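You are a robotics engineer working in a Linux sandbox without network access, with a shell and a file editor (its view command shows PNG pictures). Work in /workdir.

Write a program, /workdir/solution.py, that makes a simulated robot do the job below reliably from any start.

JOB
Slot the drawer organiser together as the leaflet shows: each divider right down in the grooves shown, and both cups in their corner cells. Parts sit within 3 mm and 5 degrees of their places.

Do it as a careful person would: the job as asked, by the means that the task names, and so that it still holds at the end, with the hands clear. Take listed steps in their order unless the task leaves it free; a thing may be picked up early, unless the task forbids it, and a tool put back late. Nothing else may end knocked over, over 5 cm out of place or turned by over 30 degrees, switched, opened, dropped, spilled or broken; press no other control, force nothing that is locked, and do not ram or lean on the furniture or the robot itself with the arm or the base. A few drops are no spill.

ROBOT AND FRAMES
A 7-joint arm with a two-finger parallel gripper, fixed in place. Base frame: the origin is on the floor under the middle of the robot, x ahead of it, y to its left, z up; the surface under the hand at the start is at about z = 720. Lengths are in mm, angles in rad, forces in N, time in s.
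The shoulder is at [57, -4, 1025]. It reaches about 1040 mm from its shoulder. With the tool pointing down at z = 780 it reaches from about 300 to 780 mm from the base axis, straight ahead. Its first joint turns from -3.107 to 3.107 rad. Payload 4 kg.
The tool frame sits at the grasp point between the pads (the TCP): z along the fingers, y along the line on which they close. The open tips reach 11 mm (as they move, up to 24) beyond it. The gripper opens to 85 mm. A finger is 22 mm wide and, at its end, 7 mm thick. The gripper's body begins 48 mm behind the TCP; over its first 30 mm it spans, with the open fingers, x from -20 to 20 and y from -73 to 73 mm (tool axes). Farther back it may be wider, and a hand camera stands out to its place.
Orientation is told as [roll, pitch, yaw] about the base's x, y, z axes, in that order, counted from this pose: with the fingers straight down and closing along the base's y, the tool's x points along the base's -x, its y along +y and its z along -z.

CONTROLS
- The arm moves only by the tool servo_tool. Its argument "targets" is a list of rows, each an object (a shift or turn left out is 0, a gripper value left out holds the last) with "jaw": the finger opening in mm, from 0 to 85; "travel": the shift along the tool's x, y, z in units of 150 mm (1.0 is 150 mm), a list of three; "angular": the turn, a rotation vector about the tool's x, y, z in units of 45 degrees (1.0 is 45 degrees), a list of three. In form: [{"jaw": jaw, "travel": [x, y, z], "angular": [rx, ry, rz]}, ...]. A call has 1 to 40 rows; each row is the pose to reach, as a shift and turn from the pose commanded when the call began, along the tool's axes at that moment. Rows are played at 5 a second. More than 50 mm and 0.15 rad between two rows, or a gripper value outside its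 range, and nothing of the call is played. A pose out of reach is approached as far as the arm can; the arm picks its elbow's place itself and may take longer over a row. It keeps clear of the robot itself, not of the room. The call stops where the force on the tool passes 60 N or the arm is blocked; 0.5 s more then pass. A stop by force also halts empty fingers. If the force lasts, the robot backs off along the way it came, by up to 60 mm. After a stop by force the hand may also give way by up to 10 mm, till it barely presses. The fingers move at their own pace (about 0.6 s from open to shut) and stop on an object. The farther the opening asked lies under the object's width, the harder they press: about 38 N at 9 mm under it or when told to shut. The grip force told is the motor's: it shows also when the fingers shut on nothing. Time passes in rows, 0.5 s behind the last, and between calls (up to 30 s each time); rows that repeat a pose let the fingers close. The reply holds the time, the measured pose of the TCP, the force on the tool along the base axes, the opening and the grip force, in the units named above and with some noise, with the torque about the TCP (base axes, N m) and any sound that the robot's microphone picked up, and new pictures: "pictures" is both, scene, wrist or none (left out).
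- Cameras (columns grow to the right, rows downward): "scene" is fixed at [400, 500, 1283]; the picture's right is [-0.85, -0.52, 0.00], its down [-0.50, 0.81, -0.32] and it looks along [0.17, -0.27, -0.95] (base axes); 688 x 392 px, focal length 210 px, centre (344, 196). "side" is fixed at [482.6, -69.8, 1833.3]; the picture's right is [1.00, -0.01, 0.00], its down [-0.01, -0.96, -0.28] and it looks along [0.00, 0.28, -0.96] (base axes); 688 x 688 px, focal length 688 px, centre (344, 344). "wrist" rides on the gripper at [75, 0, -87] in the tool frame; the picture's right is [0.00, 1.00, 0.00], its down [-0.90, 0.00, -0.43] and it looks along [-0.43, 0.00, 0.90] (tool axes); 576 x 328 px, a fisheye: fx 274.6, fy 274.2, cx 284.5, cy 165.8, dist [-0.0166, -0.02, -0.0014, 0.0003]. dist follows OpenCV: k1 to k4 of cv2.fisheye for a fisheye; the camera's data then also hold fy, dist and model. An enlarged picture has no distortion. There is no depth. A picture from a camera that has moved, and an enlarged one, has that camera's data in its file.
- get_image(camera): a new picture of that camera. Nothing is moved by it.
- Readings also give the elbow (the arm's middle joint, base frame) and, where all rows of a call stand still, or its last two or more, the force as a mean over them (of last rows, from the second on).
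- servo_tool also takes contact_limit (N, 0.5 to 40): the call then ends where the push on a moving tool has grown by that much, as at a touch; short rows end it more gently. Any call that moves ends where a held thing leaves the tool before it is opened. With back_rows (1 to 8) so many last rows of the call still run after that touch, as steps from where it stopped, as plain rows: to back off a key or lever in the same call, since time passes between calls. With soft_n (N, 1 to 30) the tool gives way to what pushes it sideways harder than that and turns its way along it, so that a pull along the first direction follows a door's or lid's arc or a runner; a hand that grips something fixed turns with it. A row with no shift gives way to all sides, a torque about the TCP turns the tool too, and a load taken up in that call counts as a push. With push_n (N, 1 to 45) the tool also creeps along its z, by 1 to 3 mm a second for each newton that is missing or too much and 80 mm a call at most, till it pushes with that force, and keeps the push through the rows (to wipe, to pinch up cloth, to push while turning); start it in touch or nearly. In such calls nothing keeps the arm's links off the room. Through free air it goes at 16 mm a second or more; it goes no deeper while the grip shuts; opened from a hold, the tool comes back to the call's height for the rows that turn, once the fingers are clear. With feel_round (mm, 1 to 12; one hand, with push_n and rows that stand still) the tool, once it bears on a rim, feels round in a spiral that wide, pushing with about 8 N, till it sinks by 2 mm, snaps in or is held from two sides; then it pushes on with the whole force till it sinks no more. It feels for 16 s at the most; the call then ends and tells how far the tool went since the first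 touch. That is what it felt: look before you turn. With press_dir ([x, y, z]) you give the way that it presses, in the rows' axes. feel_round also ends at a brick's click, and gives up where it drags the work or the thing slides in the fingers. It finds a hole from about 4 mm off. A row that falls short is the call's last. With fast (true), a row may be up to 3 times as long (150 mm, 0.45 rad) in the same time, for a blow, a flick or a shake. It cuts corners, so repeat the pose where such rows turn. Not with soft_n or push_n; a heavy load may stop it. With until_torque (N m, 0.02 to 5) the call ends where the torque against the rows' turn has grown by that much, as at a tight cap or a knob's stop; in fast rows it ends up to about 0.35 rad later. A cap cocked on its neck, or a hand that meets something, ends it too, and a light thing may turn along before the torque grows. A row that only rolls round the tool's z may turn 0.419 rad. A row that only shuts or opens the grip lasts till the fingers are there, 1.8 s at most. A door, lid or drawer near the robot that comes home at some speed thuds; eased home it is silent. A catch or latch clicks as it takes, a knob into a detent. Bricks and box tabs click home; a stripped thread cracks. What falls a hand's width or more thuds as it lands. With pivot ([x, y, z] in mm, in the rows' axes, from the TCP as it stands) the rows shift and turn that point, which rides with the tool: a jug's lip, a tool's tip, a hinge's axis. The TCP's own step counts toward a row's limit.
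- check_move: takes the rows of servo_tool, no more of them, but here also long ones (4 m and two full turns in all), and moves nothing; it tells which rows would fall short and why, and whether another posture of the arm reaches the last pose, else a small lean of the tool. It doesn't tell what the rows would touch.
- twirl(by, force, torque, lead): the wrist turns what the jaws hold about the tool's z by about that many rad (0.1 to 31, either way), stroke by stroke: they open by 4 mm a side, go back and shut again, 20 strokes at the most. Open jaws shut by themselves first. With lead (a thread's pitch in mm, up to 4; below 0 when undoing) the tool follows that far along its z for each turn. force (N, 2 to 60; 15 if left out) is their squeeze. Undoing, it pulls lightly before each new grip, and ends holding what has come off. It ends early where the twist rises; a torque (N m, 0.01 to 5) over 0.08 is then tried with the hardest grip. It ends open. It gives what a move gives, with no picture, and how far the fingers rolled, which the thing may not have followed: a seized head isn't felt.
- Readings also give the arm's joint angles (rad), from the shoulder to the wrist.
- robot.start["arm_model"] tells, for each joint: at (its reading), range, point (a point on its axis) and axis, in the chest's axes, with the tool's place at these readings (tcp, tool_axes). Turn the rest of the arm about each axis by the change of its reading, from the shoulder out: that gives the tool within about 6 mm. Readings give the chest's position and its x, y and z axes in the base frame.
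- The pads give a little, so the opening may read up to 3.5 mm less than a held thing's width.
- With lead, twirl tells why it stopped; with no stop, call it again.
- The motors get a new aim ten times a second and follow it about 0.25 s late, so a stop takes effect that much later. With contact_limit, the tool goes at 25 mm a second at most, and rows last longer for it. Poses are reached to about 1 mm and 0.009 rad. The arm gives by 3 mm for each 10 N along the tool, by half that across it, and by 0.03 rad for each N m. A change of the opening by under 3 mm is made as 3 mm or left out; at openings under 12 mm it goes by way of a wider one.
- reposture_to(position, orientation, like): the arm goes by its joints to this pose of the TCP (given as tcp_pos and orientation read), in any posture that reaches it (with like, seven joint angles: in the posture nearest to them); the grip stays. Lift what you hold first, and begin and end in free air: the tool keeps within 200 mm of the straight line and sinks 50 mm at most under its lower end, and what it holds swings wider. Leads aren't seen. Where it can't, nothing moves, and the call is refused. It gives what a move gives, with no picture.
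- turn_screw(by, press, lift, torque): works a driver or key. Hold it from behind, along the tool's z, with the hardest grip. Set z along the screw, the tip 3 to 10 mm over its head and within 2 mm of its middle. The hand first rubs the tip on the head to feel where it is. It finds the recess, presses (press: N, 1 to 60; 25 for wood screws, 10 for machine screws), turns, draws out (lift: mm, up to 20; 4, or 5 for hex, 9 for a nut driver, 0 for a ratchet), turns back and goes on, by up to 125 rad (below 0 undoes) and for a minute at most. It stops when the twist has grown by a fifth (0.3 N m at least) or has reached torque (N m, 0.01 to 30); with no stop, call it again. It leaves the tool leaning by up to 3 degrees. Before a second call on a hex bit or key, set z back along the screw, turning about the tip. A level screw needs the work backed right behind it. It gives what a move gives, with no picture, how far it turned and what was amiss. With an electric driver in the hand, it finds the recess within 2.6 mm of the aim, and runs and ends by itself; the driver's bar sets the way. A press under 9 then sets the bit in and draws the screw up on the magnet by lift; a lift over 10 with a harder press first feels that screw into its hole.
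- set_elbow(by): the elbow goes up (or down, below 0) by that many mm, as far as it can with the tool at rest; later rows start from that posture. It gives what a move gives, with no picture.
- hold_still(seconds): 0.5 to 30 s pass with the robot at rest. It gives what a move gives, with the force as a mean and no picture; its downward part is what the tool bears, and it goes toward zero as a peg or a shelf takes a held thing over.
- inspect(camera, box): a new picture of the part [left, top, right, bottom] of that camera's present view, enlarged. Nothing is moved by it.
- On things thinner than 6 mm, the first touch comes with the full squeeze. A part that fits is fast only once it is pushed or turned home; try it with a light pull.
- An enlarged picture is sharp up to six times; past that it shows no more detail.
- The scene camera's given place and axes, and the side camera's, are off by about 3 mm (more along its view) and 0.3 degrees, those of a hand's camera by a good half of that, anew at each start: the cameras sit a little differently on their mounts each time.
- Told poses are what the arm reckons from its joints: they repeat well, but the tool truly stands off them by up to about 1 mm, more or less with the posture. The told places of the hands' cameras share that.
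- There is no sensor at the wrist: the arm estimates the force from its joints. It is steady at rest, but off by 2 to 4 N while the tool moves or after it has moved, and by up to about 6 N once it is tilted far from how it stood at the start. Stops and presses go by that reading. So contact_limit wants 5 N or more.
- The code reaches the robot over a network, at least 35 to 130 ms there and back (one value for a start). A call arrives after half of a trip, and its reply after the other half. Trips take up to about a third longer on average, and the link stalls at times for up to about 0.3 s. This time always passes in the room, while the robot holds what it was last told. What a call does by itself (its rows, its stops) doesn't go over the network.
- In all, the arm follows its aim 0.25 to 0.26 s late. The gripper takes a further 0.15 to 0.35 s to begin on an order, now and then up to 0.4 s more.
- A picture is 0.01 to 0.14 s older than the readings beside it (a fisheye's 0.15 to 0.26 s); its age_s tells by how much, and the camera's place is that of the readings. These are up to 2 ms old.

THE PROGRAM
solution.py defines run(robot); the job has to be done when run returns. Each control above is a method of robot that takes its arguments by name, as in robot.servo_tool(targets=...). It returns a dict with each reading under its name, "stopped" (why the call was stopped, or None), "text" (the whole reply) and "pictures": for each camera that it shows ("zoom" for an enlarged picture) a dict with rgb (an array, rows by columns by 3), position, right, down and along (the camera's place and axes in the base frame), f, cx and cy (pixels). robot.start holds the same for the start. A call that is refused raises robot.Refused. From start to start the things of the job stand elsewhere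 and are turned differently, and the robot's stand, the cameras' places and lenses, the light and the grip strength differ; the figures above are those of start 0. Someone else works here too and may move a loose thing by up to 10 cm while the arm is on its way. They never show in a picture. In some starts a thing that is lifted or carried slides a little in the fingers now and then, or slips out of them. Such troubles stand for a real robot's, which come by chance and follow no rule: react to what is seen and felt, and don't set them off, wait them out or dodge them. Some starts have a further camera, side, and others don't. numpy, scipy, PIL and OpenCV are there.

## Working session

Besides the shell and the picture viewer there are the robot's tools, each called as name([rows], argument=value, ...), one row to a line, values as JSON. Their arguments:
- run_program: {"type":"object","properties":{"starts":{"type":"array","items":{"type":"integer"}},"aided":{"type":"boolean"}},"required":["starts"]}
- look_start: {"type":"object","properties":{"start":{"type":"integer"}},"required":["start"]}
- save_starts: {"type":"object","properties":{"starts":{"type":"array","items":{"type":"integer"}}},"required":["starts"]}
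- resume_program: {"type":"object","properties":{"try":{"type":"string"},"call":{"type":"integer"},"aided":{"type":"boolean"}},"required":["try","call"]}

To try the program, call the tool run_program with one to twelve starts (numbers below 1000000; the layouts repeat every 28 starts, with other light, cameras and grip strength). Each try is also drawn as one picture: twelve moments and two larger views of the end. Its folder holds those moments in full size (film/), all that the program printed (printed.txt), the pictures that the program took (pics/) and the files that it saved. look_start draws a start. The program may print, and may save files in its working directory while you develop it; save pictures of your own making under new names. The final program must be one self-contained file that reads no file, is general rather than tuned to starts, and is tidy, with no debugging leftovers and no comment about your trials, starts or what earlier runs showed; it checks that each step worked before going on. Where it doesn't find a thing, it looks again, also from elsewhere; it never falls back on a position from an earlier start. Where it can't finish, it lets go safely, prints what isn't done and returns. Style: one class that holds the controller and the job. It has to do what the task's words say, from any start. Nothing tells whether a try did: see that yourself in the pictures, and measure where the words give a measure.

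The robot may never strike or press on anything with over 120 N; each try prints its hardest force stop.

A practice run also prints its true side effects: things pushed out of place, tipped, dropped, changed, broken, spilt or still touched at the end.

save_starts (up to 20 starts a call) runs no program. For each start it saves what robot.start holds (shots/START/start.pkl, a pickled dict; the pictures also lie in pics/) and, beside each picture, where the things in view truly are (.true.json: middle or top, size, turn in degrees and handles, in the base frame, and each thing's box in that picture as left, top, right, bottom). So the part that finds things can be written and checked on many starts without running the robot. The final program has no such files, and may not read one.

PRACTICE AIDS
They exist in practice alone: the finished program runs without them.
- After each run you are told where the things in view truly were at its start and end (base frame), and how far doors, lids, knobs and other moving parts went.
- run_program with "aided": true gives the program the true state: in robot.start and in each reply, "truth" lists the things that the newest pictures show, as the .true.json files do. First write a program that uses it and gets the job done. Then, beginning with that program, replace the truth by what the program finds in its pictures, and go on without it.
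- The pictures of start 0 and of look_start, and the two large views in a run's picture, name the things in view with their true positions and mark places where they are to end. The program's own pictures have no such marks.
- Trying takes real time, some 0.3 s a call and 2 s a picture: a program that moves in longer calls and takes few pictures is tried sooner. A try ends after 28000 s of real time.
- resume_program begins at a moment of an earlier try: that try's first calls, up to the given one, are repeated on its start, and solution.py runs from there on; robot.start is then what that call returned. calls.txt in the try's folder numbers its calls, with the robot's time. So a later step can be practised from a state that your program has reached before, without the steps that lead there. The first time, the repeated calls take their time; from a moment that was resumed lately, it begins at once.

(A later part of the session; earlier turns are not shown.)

```bash
cd /workdir; wc -l dev/main.py; cat dev/hooks.py
```

```text
1363 dev/main.py


# ---- dev hooks ----
import pickle, time, traceback
np.set_printoptions(suppress=True, linewidth=200, precision=2)
DROPS = ((0, 4), (4, 7), (7, 8), (8, 9), (9, 11))
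LOG = open('log.txt', 'w')
def log(*a): print(*a, file=LOG, flush=True)
def say(*a): print(*a); log(*a)
def hfmt(h):
    if h[0, 0] < 0: h = h @ Organiser.pose(rz=np.pi)
    return fmt(Organiser.twist(h @ Organiser.pose(rx=np.pi)))
def fmt(t): return '[%.1f %.1f %.1f | %.1f %.1f %.2f]' % (*t[:3], *np.degrees(t[3:]))
class Counter:
    def __init__(s, r): s.r = r; s.n = 0; s.start = r.start; s.Refused = r.Refused; s.truth = None
    def __getattr__(s, k):
        f = getattr(s.r, k)
        def g(**kw):
            s.n += 1; r = f(**kw); s.truth = r.get('truth'); return r
        return g
class Dev(Organiser):
    n = 0
    def rel(self, T): return fmt(self.twist(inv(self.tray.T) @ T)) if self.tray else fmt(self.twist(T))
    def look(self, box=None):
        v = super().look(box); self.n += 1; v.n = self.n
        pickle.dump(dict(pic=v.lens, tool=self.tool, gap=self.gap, mount=self.mount_error, mounts=self.mounts, cast=self.cast, tray=self.tray, parts=self.parts,
                         held=self.held, hold=self.hold, joints=self.reply['joint angles'], box=box, call=self.robot.n, truth=self.robot.truth, drift=self.drift), open('v%03d.pkl' % self.n, 'wb'))
        return v
    def observe(self):
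        v = super().observe()
        log('  view', v.n, 'call', self.robot.n, 'tool', self.rel(v.tool @ self.DOWN), 'trayq %.2f/%d' % (self.tray.quality, self.tray.seen), 'drift', fmt(self.twist(inv(v.tool) @ self.drift @ v.tool)))
        return v
    def play(self, path, jaw=None, **o):
        ok = super().play(path, jaw, **o); r = self.reply
        e = self.twist(inv(path[-1]) @ self.tool)
        if not ok or o or norm(e[:3]) > 1.5 or norm(e[3:]) > 0.02:
            log('    play', self.robot.n, len(path), o, 'stop:', r['stopped'] and r['stopped'][:40], 'F', r['wrist_force'], 'gap', r['finger_gap'], 'err', fmt(e), 'q', np.round(r['joint angles'], 1) if not o else '')
        if r['stopped'] and not o: say('STOP', self.robot.n, r['stopped'])
        if 'sound' in r['text'] or 'heard' in r['text']: say('SOUND', self.robot.n, [l for l in r['text'].split('\n') if 'sound' in l or 'heard' in l])
        return ok
    def refine(self, part, views, sigma, shifts=(0,)):
        ok = super().refine(part, views, sigma, shifts)
        if len(views) <= 2: log('    refine', part.kind, ok, 'q %.2f/%d col %.2f' % (part.quality, part.seen, self.colour_share(part, views)), self.rel(part.T), hfmt(inv(self.drift @ self.tool) @ part.T) if part is self.held else '')
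        return ok
    def sight_held(self):
        old = self.hold; ok = super().sight_held(); log('    hold', ok, 'change', fmt(self.twist(inv(old) @ self.hold)), 'now', hfmt(self.hold))
        if not ok: say('SLID', self.n, self.held.kind, self.last)
        return ok
    def fit_held(self, view):
        s = super().fit_held(view); log('    fit_held %d q %.2f shift %.1f' % (self.n, self.held.quality, s)); self.last = '%.2f %.1f' % (self.held.quality, s); return s
    def at_home(self, part, step, views):
        ok = super().at_home(part, step, views); log('    at_home', ok, 'q %.2f col %.2f' % (part.quality, self.colour_share(part, views)), self.heights(part, self.seat(step)))
        if not ok and len(views) > 1: say('nothome', step[:3], self.n, 'q %.2f' % part.quality)
        return ok
    last = None
    def unwind(self, b):
        if self.tray: say('UNWIND', self.robot.n, np.round(self.reply['joint angles'], 1))
        super().unwind(b)
    def pick(self, step):
        log('pick', step, 'call', self.robot.n); super().pick(step); log('  picked', bool(self.held), self.gap, hfmt(self.hold))
        if not self.held: say('NOPICK', step[:3], self.n)
    def regrip(self, step):
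        log('REGRIP', step[:3], 'call', self.robot.n, hfmt(self.hold)); super().regrip(step); log('  regripped', hfmt(self.hold))
    def push_home(self, seat):
        ok = super().push_home(seat)
        if self.held: log('    home', ok, self.heights(Record(kind=self.held.kind, T=self.drift @ self.tool @ self.hold), seat), 'seat', self.rel(seat))
        return ok
    def forget(self, part): (log if part is self.held else say)('FORGET', part.kind, self.lie(part), 'view', self.n, 'call', self.robot.n); super().forget(part)
    fails = 0
    def insert(self, step):
        log('insert', step, 'call', self.robot.n); ok = super().insert(step)
        if not ok and self.held and self.gap > 2: say('NOINSERT', step[:3], 'view', self.n, 'call', self.robot.n); self.fails += 1
        if self.fails > 9: raise RuntimeError('dev: too many')
        return ok
    def set_down(self, step):
        part = self.held; super().set_down(step); say('setdown', part.kind, self.lie(part), 'call', self.robot.n)
    def lie(self, part):
        M = inv(self.tray.T) @ self.middle(part); return '(%.0f %.0f %.0f up %.2f %.2f %.2f)' % (*M[:3, 3], *M[2, :3])
    def plan_grasp(self, part, step):
        t = time.time(); g = super().plan_grasp(part, step)
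        if not g or g.turns_left or g.cost > 8: log('    plan', part.kind, self.lie(part), g and 'cost %.1f left %d w %.0f tilt %.0f' % (g.cost, g.turns_left, g.width, np.degrees(np.arccos(-(part.T @ g.T)[2, 2]))), '%.0fs' % (time.time() - t))
        return g
    drops = ()
    def move(self, *goals, jaw=None, step=45):
        if self.held and step == 30 and self.step in self.drops:
            self.drops.remove(self.step); path = []
            for goal in goals: path += self.line(path[-1] if path else self.tool, goal, step)
            k = max(1, int(len(path) * self.dice.uniform(0.05, 0.9))); self.aim = self.tool
            rows = [self.twist(inv(self.aim) @ self.within_reach(T)) for T in path[:k + 2][:40]]
            rows = [dict(travel=list(t[:3] / 150), angular=list(t[3:] / (np.pi / 4))) for t in rows]
            rows[min(max(k - 2, 0), len(rows) - 1)]['jaw'] = self.grasp.width + 5
            self.note(self.robot.servo_tool(targets=rows, pictures='none')); self.aim = self.tool
            self.grip(0); say('DROP', self.step[:3], 'call', self.robot.n)
            return False
        return super().move(*goals, jaw=jaw, step=step)
    def carry_out(self, step): self.step = step; super().carry_out(step)
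    def seek(self, kind, views, near, fallen=False):
        t = time.time(); p = super().seek(kind, views, near, fallen)
        (say if fallen else log)('seek', kind, 'v%d' % self.n, p and '%s q %.2f' % (self.lie(p), p.quality), '%.0fs' % (time.time() - t)); return p
    def drag(self, part, step):
        was = self.lie(part); ok = super().drag(part, step); say('drag', ok, was, '->', self.lie(part), 'call', self.robot.n); return ok
    def take_out_neighbour(self, part): say('NEIGHBOUR call', self.robot.n); return super().take_out_neighbour(part)
    def follow_tray(self, view):
        T = self.tray.T; super().follow_tray(view); say('FOLLOW', self.n, fmt(self.twist(inv(T) @ self.tray.T)), round(self.tray.quality, 2))
    def press(self, step): h = super().press(step); say('PRESS', step[:3], h); return h
    def check(self, part, step):
        super().check(part, step); log('  seated', bool(part.step), self.heights(part, self.seat(step)))
        if not part.step: say('NOTSEATED', step[:3], self.n)
    def survey(self):
        super().survey(); log('tray', self.twist(self.tray.T), round(self.tray.quality, 2), 'mount', self.twist(self.mount_error) * [1, 1, 1, 1e3, 1e3, 1e3], 'cast', self.cast)
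        log(' '.join('%s%.2f' % (p.kind[0], p.quality) for p in self.parts), len(self.parts))
def run(robot):
    o = Dev(Counter(robot)); t = time.time()
    o.dice = np.random.default_rng(int(np.asarray(robot.start['pictures']['wrist']['rgb']).sum()))
    o.drops = [o.PLAN[o.dice.integers(a, b)] for a, b in DROPS]
    try: o.work()
    except Exception: say(*traceback.format_exc().strip().split('\n')[-1:]); log(traceback.format_exc())
    say('placed', sum(bool(p.step) for p in o.parts), 'views', o.n, 'real', round(time.time() - t))
```

```bash
cd /workdir; sed -n 1,480p dev/main.py
```

```text
"""Slots the drawer organiser together: long, cross and short dividers, then the cups.

Things are found by matching box models of the kit to the edges in the hand camera's pictures.
Poses are 4 x 4 matrices in mm.  A thing's frame sits in the middle of its top, x along its length.
"""
from itertools import product
from types import SimpleNamespace as Record

import cv2
import numpy as np
from scipy.ndimage import gaussian_filter1d
from scipy.spatial.transform import Rotation

QUARTER = np.pi / 2
inv = np.linalg.inv
norm = np.linalg.norm


class Organiser:
    SIZE = {'board': (780, 286, 12), 'tray': (360, 208, 45), 'long': (345, 10, 40), 'cross': (192, 8, 40),
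            'short': (60, 6, 40), 'cup': (52, 52, 54)}
    GROOVES = ((-115, 3.45), (-60, 3.45), (-5, 3.45), (50.2, 4.7), (112.1, 4.7))   # place, half width
    RAIL = 33.0                              # the long dividers' distance from the tray's middle
    BOARD_TINT = (-0.015, -0.21)             # log red / green and log blue / green in white light
    FLOOR, BOARD_TOP, BENCH = -40, -45, -57  # heights from the tray's rim
    RIM = 777                                # about where the rim is in the base frame

    # The leaflet's steps in the tray's frame (x towards the wide grooves): kind, x, y, turn.
    PLAN = (('long', 0, -33, 0), ('long', 0, 33, 0),
            ('cross', 50.2, 0, QUARTER), ('cross', 112.1, 0, QUARTER),
            ('short', -115, 66.2, QUARTER), ('short', -60, 66.2, QUARTER), ('short', -5, 66.2, QUARTER),
            ('short', -60, 0, QUARTER), ('short', -115, -66.2, QUARTER),
            ('cup', 143.1, 66, 0), ('cup', 143.1, -66, 0))
    # The kit board's holders: the first places to look for a divider.
    HOLDERS = (('long', 0, 134, 0), ('long', 0, -134, 0),
               ('cross', -228, 0, QUARTER), ('cross', 228, 0, QUARTER),
               ('short', -280, 60, QUARTER), ('short', -280, -54.5, QUARTER), ('short', 280, 60, QUARTER),
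               ('short', 280, -54.5, QUARTER), ('short', 335, -54.5, QUARTER))
    # Going in, how far a part's second end trails the first, and how far the part sways to find its grooves.
    ENTRY = {'long': (14, 2), 'cross': (12, 1.7), 'short': (9, 1.4), 'cup': (7, 1.4)}
    # Where the jaws can span a part lengthwise (the larger dividers by their notches): middle, width, play.
    SPAN = {'long': (81.15, 52.5, 2.5), 'cross': (0, 54.5, 4.5), 'short': (0, 60, 7), 'cup': (0, 52, 10)}

    SHOULDER = np.array([60.0, 0.0, 1025.0])
    HAND_LENGTH, ARM_LENGTH = 309.5, 722.0   # wrist centre to TCP; usable shoulder to wrist centre
    DOWN = np.diag([-1.0, 1.0, -1.0, 1.0])
    VIEW_SIGMA = (0.3, 0.3, 0.3, 0.001, 0.001, 0.001)

    def __init__(self, robot):
        self.robot = robot
        self.note(robot.start)
        self.aim = self.tool
        self.models = {kind: self.build_model(kind) for kind in self.SIZE}
        self.random = np.random.default_rng(0)
        self.mount_error = np.eye(4)
        self.mounts = []
        self.cast = np.zeros(2)
        self.tray = self.board = None
        self.parts = []
        self.missed = None                   # where a part has gone missing, in the tray's frame
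        self.held = self.grasp = None
        self.hold = np.eye(4)                # the held part's pose in the tool's frame
        self.first_hold = np.eye(4)          # the same, as it was picked
        self.drift = np.eye(4)               # takes the arm's told poses to where the last view shows them

    # ------------------------------------------------------------------ geometry

    @staticmethod
    def pose(x=0.0, y=0.0, z=0.0, rx=0.0, ry=0.0, rz=0.0):
        T = np.eye(4)
        T[:3, :3] = Rotation.from_rotvec([rx, ry, rz]).as_matrix()
        T[:3, 3] = x, y, z
        return T

    @staticmethod
    def poses(twists):
        T = np.tile(np.eye(4), (len(twists), 1, 1))
        T[:, :3, :3] = Rotation.from_rotvec(twists[:, 3:]).as_matrix()
        T[:, :3, 3] = twists[:, :3]
        return T

    @staticmethod
    def twist(T):
        return np.r_[T[:3, 3], Rotation.from_matrix(T[:3, :3]).as_rotvec()]

    @staticmethod
    def carry(T, points):
        """The points moved by a pose, or by each of a stack of poses."""
        return points @ np.swapaxes(T[..., :3, :3], -1, -2) + T[..., None, :3, 3]

    @staticmethod
    def inside(boxes, points, margin=0.0):
        p = points[:, None]
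        return ((p > boxes[:, :, 0] - margin) & (p < boxes[:, :, 1] + margin)).all(2).any(1)

    @staticmethod
    def distance(boxes, points):
        p = points[:, None]
        return norm(np.maximum(np.maximum(boxes[:, :, 0] - p, p - boxes[:, :, 1]), 0), axis=2).min(initial=99)

    @staticmethod
    def corners(boxes):
        return np.reshape(boxes, (-1, 3, 2))[:, range(3), list(np.ndindex(2, 2, 2))].reshape(-1, 3)

    @staticmethod
    def between(half, gaps):
        """The stretches of -half .. half that the gaps (middle, half width) leave."""
        ends = [-half] + [mid + side * width for mid, width in gaps for side in (-1, 1)] + [half]
        return list(zip(ends[::2], ends[1::2]))

    def block(self, kind):
        length, width, height = self.SIZE[kind]
        return [(-length / 2, length / 2), (-width / 2, width / 2), (-height, 0)]

    def boxes(self, kind):
        x, y, z = self.block(kind)
        if kind == 'board':
            boxes = [[x, y, z]] + [[(side * 182, side * 193), (-72, 72), (0, 12)] for side in (-1, 1)]
            for (part, u, v, turn), side, end in product(self.HOLDERS, (-1, 1), (-1, 1)):
                along = end * {'long': 150, 'cross': 70, 'short': 0}[part] + np.array([-14, 14])
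                across = side * (self.SIZE[part][1] / 2 + np.array([0.5, 6.5]))
                boxes += [[u + across, v + along, (0, 12)] if turn else [u + along, v + across, (0, 12)]]
        elif kind == 'tray':
            rails = [(-self.RAIL, 5.55), (self.RAIL, 5.55)]
            boxes = [[x, y, (z[0], self.FLOOR)]]
            for side in (-1, 1):
                boxes += [[x, (side * 96.7, side * y[1]), z], [(side * 172.8, side * x[1]), y, z]]
                boxes += [[rib, (side * 94, side * 97), z] for rib in self.between(173, self.GROOVES)]
                boxes += [[(side * 170.1, side * 173), rib, z] for rib in self.between(97, rails)]
        elif kind == 'long':
            boxes = [[stretch, y, z] for stretch in self.between(x[1], self.GROOVES)]
            boxes += [[(mid - w, mid + w), (-2.65, 2.65), z] for mid, w in self.GROOVES[:3]]
            boxes += [[(mid - w, mid + w), y, (z[0], z[0] / 2)] for mid, w in self.GROOVES[3:]]
        elif kind == 'cross':
            boxes = [[leg, y, z] for leg in self.between(x[1], [(-self.RAIL, 5.75), (self.RAIL, 5.75)])]
            boxes += [[x, y, (z[0] / 2, 0)]]
        elif kind == 'cup':
            boxes = [[x, y, (z[0], z[0] + 3)]]
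            for wall in ((x[0], x[0] + 3), (x[1] - 3, x[1])):
                boxes += [[x, wall, z], [wall, y, z]]
        else:
            boxes = [[x, y, z]]
        return np.unique(np.sort(np.array(boxes, float), axis=2), axis=0)

    def edges(self, boxes, spacing, bevel=0.13):
        """Points on the convex edges of a union of boxes, with each edge's direction and two face normals."""
        axes = np.eye(3)
        rows = []
        for box in boxes:
            for a in range(3):
                b, c = (a + 1) % 3, (a + 2) % 3
                length = box[a, 1] - box[a, 0]
                count = int(np.ceil(spacing(length)))
                for share in (np.arange(count) + 0.5) / count:
                    for i, j in np.ndindex(2, 2):
                        point = axes[a] * (box[a, 0] + share * length) + axes[b] * box[b, i] + axes[c] * box[c, j]
                        rows.append((point, axes[a], axes[b] * (2 * i - 1), axes[c] * (2 * j - 1)))
        point, way, n1, n2 = np.array(rows).transpose(1, 0, 2)
        filled = sum(self.inside(boxes, point + 0.05 * (i * n1 + j * n2) + 0.013 * way).astype(int)
                     for i in (-1, 1) for j in (-1, 1))
        keep = filled == 1
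        return Record(point=(point - bevel * (n1 + n2))[keep], way=way[keep], n1=n1[keep], n2=n2[keep])

    def build_model(self, kind):
        boxes, block = self.boxes(kind), np.array([self.block(kind)], float)
        outline = self.edges(block, lambda length: length ** 0.5 / 1.5)
        if kind in ('cup', 'tray'):
            rim = (outline.point[:, 2] > -1) & (outline.way[:, 2] == 0)
            wall = 3 if kind == 'cup' else 10
            up = np.tile([0.0, 0.0, 1.0], (rim.sum(), 1))
            inner = outline.point[rim] - (wall - 0.26) * (outline.n1 + outline.n2 - [0, 0, 1])[rim]
            for name, more in (('point', inner), ('way', outline.way[rim]), ('n1', up), ('n2', up)):
                setattr(outline, name, np.r_[getattr(outline, name), more])
        core = block[0, :, 0] + np.random.default_rng(1).uniform(0.12, 0.88, (24, 3)) * self.SIZE[kind]
        if kind == 'cup':
            core = inner + 1.5 * (inner / np.abs(inner).max(1, keepdims=True))
        edges = self.edges(boxes, lambda length: length / 2.5, 0.13 if kind in ('cup', 'tray') else 0.04)
        return Record(boxes=boxes, edges=edges, outline=outline, core=core)

    def centred(self, kind, T):
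        """The pose of a part whose middle stands at T."""
        return T @ self.pose(z=self.SIZE[kind][2] / 2)

    def middle(self, part):
        return part.T @ self.pose(z=-self.SIZE[part.kind][2] / 2)

    def lies(self, kind):
        """The ways a part can lie on a level top: quarter turns from upright, the turn, and its middle's height."""
        turns = [(0, 0, 0), (1, QUARTER, 0), (1, -QUARTER, 0), (0 if kind == 'short' else 2, np.pi, 0)]
        turns += [(1, 0, QUARTER), (1, 0, -QUARTER)] * (kind == 'cup')
        turns = [(rank, self.pose(rx=rx, ry=ry)) for rank, rx, ry in turns]
        return [(rank, turn, np.abs(turn[2, :3]) @ self.SIZE[kind] / 2) for rank, turn in turns]

    def things(self, but):
        return [self.board, self.tray] + [part for part in self.parts if part is not but]

    def contacts(self, part, T, margin):
        """The places where the part, if it stood at T, would be within margin of the bench or another thing."""
        model = self.models[part.kind]
        own = self.carry(T, model.edges.point)
        found = [own[own[:, 2] < self.RIM + self.BENCH + margin]]
        for thing in self.things(part):
            other = self.models[thing.kind]
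            theirs = self.carry(thing.T, other.edges.point)
            found += [own[self.inside(other.boxes, self.carry(inv(thing.T), own), margin)],
                      theirs[self.inside(model.boxes, self.carry(inv(T), theirs), margin)]]
        return np.concatenate(found)

    def footing(self, part, T, margin, points):
        """How far the points lie inside the area between the part's contacts, as seen from above."""
        support = self.contacts(part, T, margin)[:, :2].astype(np.float32)
        if len(support) < 3:
            return -np.inf
        return min(cv2.pointPolygonTest(cv2.convexHull(support), (x, y), True) for x, y, _ in points)

    def at_rest(self, part):
        """True if the part could lie as it seems to: borne by other things, and going through none."""
        return not len(self.contacts(part, part.T, -2)) and self.footing(part, part.T, 4, [self.middle(part)[:3, 3]]) > -6

    @staticmethod
    def tip_length(gap):
        return 24 - (gap / 2 - 5) ** 2 / 108

    def hand_boxes(self, gap):
        half, tip = gap / 2, self.tip_length(gap)
        finger = [((-11, 11), (half, half + 7), (tip - 38, tip)),
                  ((-7.5, 7.5), (half + 7, half + 14), (tip - 38, tip - 6)),
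                  ((-20, 20), (half + 1, half + 17), (tip - 62, tip - 38.5)),
                  ((-15, 15), (half + 17, half + 33), (tip - 62, tip - 44)),
                  ((-20, 20), (half + 20, min(half + 48, 73)), (-78, tip - 56))]
        boxes = [(x, (side * y[0], side * y[1]), z) for x, y, z in finger for side in (-1, 1)]
        boxes += [((-20, 20), (-73, 73), (-85, -50)), ((-58, 43), (-45, 45), (-260, -82)),
                  ((43, 98), (-45, 45), (-170, -80))]
        return np.sort(np.array(boxes, float), axis=2)

    # ------------------------------------------------------------------ arm

    def note(self, reply):
        self.reply = reply
        self.tool = self.DOWN.copy()
        self.tool[:3, :3] = Rotation.from_euler('xyz', reply['orientation']).as_matrix() @ self.DOWN[:3, :3]
        self.tool[:3, 3] = reply['tcp_pos']
        self.gap = reply['finger_gap']

    def play(self, path, jaw=None, **options):
        """Runs the tool through the poses, one a row.  False if it was stopped."""
        for first in range(0, len(path), 24):
            rows = []
            for T in path[first:first + 24]:
                step = self.twist(inv(self.aim) @ T)
                rows.append({'travel': list(step[:3] / 150), 'angular': list(step[3:] / (np.pi / 4))})
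                if jaw is not None:
                    rows[-1]['jaw'] = float(jaw)
            self.note(self.robot.servo_tool(targets=rows, pictures='none', **options))
            self.aim = self.tool if self.reply['stopped'] else T
            if self.reply['stopped']:
                return False
        return True

    def bearing(self, T):
        x, y = T[:2, 3] - self.SHOULDER[:2]
        return np.arctan2(y, x)

    @staticmethod
    def heading(T):
        """The tool's turn about the vertical, whatever its lean."""
        return np.arctan2(-T[0, 1] - T[1, 0], T[1, 1] - T[0, 0])

    def wrist_angle(self, T):
        """About what the last joint reads at that pose."""
        return (self.heading(T) - self.bearing(T)) % (2 * np.pi) - np.pi

    def stretch(self, T):
        return norm(T[:3, 3] - self.HAND_LENGTH * T[:3, 2] - self.SHOULDER)

    def within_reach(self, T):
        """The pose, drawn towards the robot as far as it would straighten the elbow."""
        arm = (T[:3, 3] - self.HAND_LENGTH * T[:3, 2] - self.SHOULDER)[:2]
        return self.pose(*(-arm / norm(arm) * max(self.stretch(T) - self.ARM_LENGTH - 6, 0))) @ T

    def line(self, start, goal, step):
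        """Poses from start to goal, easing in and out, turning the way that the last joint allows."""
        turn = (self.heading(goal) - self.heading(start) + np.pi) % (2 * np.pi) - np.pi
        last_joint = self.reply['joint angles'][6] + turn - self.bearing(goal) + self.bearing(start)
        turn += 2 * np.pi * round((self.wrist_angle(goal) - last_joint) / (2 * np.pi)) * (abs(turn) > 0.3)
        lean = self.twist(inv(self.pose(rz=turn) @ start) @ goal)[3:]
        count = int(np.ceil(1.5 * max(norm(goal[:3, 3] - start[:3, 3]) / step,
                                      (abs(turn) + norm(lean)) / 0.14, 0.1)))
        path = []
        for share in np.arange(1, count + 1) / count:
            share = share * share * (3 - 2 * share)
            T = self.pose(rz=share * turn) @ start @ self.pose(0, 0, 0, *(share * lean))
            T[:3, 3] = start[:3, 3] + share * (goal[:3, 3] - start[:3, 3])
            path.append(T)
        return path

    def move(self, *goals, jaw=None, step=45):
        """Through free air by way of the goals.  False if it did not get there."""
        self.aim = self.tool
        path = []
        for goal in goals:
            path += self.line(path[-1] if path else self.aim, goal, step)
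        if not self.play([self.within_reach(T) for T in path + [goals[-1]]], jaw):
            return False
        miss = self.twist(inv(self.aim) @ self.tool)
        return norm(miss[:3]) < 10 and norm(miss[3:]) < 0.1

    def feel(self, goal, force):
        """Slowly towards the goal, ending at a touch.  True if it got there."""
        return self.play(self.line(self.aim, goal, 6), contact_limit=force)

    def grip(self, jaw):
        self.play([self.aim] * 3, jaw)

    def raised(self, T, height):
        return self.pose(z=height) @ T

    def lowest(self, T):
        """The height of the lowest point of the hand and its load, with the tool at that pose."""
        points = self.corners(self.hand_boxes(self.gap))
        if self.held:
            points = np.r_[points, self.carry(self.hold, self.corners(self.block(self.held.kind)))]
        return self.carry(T, points)[:, 2].min()

    def twisted(self):
        """True in a posture that leaves some joint too little room for the job."""
        _, shoulder, upper_arm, _, forearm, wrist, _ = self.reply['joint angles']
        return min(shoulder, wrist) < 0 or max(abs(upper_arm), abs(forearm)) > QUARTER

    def unwind(self, bearing):
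        """High up and near the robot, takes the posture that suits the job."""
        high = lambda angle, turn: self.pose(rz=angle) @ self.pose(480, 0, 1090, rz=turn) @ self.DOWN
        goal = high(bearing, np.pi)
        if self.twisted():
            self.move(high(self.bearing(self.tool), self.heading(self.tool) - self.bearing(self.tool)))
        if self.twisted():
            try:
                self.note(self.robot.reposture_to(position=list(goal[:3, 3]), orientation=[0, 0, self.heading(goal)],
                                                  like=[bearing, 0.3, 0, 1.4, 0, 1.4, 0]))
            except self.robot.Refused:
                pass
        self.move(goal)

    def travel(self, goal, jaw=None):
        """Up, across above the kit, and down to the goal.  False if it was stopped."""
        start = self.tool
        if norm(goal[:2, 3] - start[:2, 3]) < 12 and norm(self.twist(inv(start) @ goal)[3:]) < 0.2:
            return self.move(goal, jaw=jaw, step=20)
        level = self.RIM + 32 + (0.08 * self.SIZE[self.held.kind][0] if self.held else 0)
        rise, drop = (max(level - self.lowest(T), 0) for T in (start, goal))
        dip = level - 8 - min(self.lowest(T) for T in self.line(self.raised(start, rise), self.raised(goal, drop), 45))
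        rise, drop = rise + max(dip, 0), drop + max(dip, 0)
        if rise > 1 and not self.move(self.raised(start, rise), step=25):
            return False
        if self.twisted() and goal[2, 2] < -0.8:
            self.unwind(self.bearing(goal))
        goals = [self.raised(goal, drop), goal] if drop > 1 else [goal]
        return self.move(*goals, jaw=jaw, step=30 if self.held else 45)

    def told(self, T):
        """The pose to ask of the arm for the tool to stand at T as the views show things."""
        return inv(self.drift) @ T

    # ------------------------------------------------------------------ pictures

    def make_view(self, picture):
        told = np.eye(4)
        told[:3] = np.stack([picture[key] for key in ('right', 'down', 'along', 'position')], axis=1)
        told[:3, :3] = Rotation.from_matrix(told[:3, :3]).as_matrix()
        rgb = np.asarray(picture['rgb'], np.float32)
        light = np.log(cv2.GaussianBlur(rgb, (0, 0), 0.8) + 4)
        height, width = rgb.shape[:2]
        view = Record(told=told, T=told, lens=picture, sharp=cv2.GaussianBlur(rgb, (0, 0), 0.6),
                      tint=light[..., ::2] - light[..., 1:2], usable=np.zeros((height, width), np.uint8))
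        view.usable[3:-3, 3:-3] = 1
        gx, gy = (cv2.Sobel(np.log(view.sharp + 20), cv2.CV_32F, *order) / 8 for order in ((1, 0), (0, 1)))
        xx, yy, xy = (gx * gx).sum(2), (gy * gy).sum(2), (gx * gy).sum(2)
        view.field = np.dstack([xx - yy, 2 * xy]) / (xx + yy + 0.035 ** 2)[..., None]
        return view

    def look(self, box=None):
        """A picture from the hand camera, or that box of it enlarged, with the hand and dark corners masked."""
        if box:
            view = self.make_view(self.robot.inspect(camera='wrist', box=box)['pictures']['zoom'])
        else:
            view = self.make_view(self.robot.get_image(camera='wrist')['pictures']['wrist'])
        self.mounts.append(self.twist(inv(self.tool) @ view.told))
        turn = Rotation.from_rotvec(np.array(self.mounts)[:, 3:]).mean().as_rotvec()
        view.tool = view.told @ inv(self.pose(*np.mean(self.mounts, axis=0)[:3], *turn))
        view.T = view.told @ self.mount_error
        rows, columns = np.indices(view.usable.shape)
        if not box:
            view.usable[np.hypot(rows - rows.mean(), columns - columns.mean()) > 0.485 * columns.shape[1]] = 0
        hand = np.zeros_like(view.usable)
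        for piece in [*self.hand_boxes(self.gap)[:10], ((-20, 20), (-20, 20), (-60, -50 if self.gap > 15 else -10))]:
            self.paint(hand, view, self.carry(view.tool, self.corners(piece)))
        view.usable[cv2.dilate(hand, np.ones((7, 7), np.uint8)) > 0] = 0
        return view

    @staticmethod
    def image_of(lens, points):
        """Pixels of points that are given in the camera's frame."""
        x, y, z = np.moveaxis(points, -1, 0)
        if 'dist' in lens:
            radius = np.hypot(x, y) + 1e-9
            angle = np.minimum(np.arctan2(radius, z), 1.5)
            scale = angle * np.polyval(np.r_[lens['dist'][::-1], 1], angle * angle) / radius
        else:
            scale = 1 / np.maximum(z, 1)
        return np.stack([lens['cx'] + lens['f'] * scale * x,
                         lens['cy'] + lens.get('fy', lens['f']) * scale * y], axis=-1)

    def project(self, view, points):
        return self.image_of(view.lens, (points - view.T[:3, 3]) @ view.T[:3, :3])

    @staticmethod
    def sample(image, pixels):
        """The image at the nearest pixels; beyond its border, at the border."""
        columns, rows = np.moveaxis(np.rint(pixels).astype(int), -1, 0)
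        return image[np.clip(rows, 0, image.shape[0] - 1), np.clip(columns, 0, image.shape[1] - 1)]

    def paint(self, mask, view, points):
        cv2.fillConvexPoly(mask, cv2.convexHull(np.rint(self.project(view, points)).astype(np.int32)), 1)

    def cover(self, view, things, margin):
        """The pixels that these things take up."""
        mask = np.zeros_like(view.usable)
        for thing in things:
            for box in self.models[thing.kind].boxes:
                cuts = np.linspace(*box[0], int((box[0, 1] - box[0, 0]) / 50) + 2)
                for piece in zip(cuts, cuts[1:]):
                    self.paint(mask, view, self.carry(thing.T, self.corners([piece, box[1], box[2]])))
        return cv2.dilate(mask, np.ones((2 * margin + 1,) * 2, np.uint8)) > 0

    def colour(self, view, kind):
        """How much each pixel looks like the tray's yellow, the cups' white or the dividers' brown, from 0 to 1."""
        red, blue = np.moveaxis(view.tint - self.cast, -1, 0)
        if kind == 'tray':
            lit = (view.usable > 0) & (view.sharp.min(2) > 25)
            low, high = np.percentile((red - blue)[lit], (50, 85))
            return np.clip((red - blue - low) / (high - low + 1e-3), 0, 1) * lit
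        if kind == 'cup':
            return cv2.dilate(np.clip((blue - 0.6 * np.abs(red - 0.02) + 0.19) / 0.06, 0, 1), np.ones((3, 3), np.uint8))
        shade = 4.9 - np.log(np.minimum(view.sharp[..., 1], 130) + 4)      # bamboo turns brownish in the shade
        return np.clip((red + 0.25 * blue - 0.14 * shade - 0.085) / 0.06, 0, 1)

    # ------------------------------------------------------------------ fitting

    def in_sight(self, view, thing):
        """Indices of the thing's edge points that the view shows."""
        edges = self.models[thing.kind].edges
        points = self.carry(thing.T, edges.point)
        chosen = np.flatnonzero(self.sample(view.usable, self.project(view, points)))
        for other in [self.tray] + self.parts + [thing]:
            start = self.carry(inv(other.T), points[chosen])
            ray = self.carry(inv(other.T), view.T[None, :3, 3]) - start
            ray = ray / norm(ray, axis=1, keepdims=True) + 1e-9
            boxes = self.models[other.kind].boxes + np.array([0.2, -0.2])
            ends = (boxes - start[:, None, :, None]) / ray[:, None, :, None]
            chosen = chosen[~(ends.max(3).min(2) > np.maximum(ends.min(3).max(2), 0)).any(1)]
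        return chosen

    def match(self, view, thing, chosen, reach):
        """Seeks each edge point's edge in the picture, up to reach pixels across it.

        Gives the offsets, their weights, and their slopes for twists of the thing and of the camera."""
        edges = self.models[thing.kind].edges
        to_camera = inv(view.T) @ thing.T
        points = self.carry(to_camera, edges.point[chosen])
        pixels = self.image_of(view.lens, points)
        zoom = view.lens['f'] / 275
        slopes = np.stack([self.image_of(view.lens, points + 0.01 * e) - pixels for e in np.eye(3)], axis=2) / 0.01 / zoom
        along = np.einsum('nij,nj->ni', slopes, edges.way[chosen] @ to_camera[:3, :3].T)
        length = norm(along, axis=1)
        along /= length[:, None] + 1e-9
        across = along[:, ::-1] * [-1, 1]
        steps = np.arange(-reach - 1, reach + 1.01, 0.25)

        def scan(image, shifts):
            grids = [pixels[:, None] + zoom * (shift * along[:, None] + steps[:, None] * across[:, None]) for shift in shifts]
```

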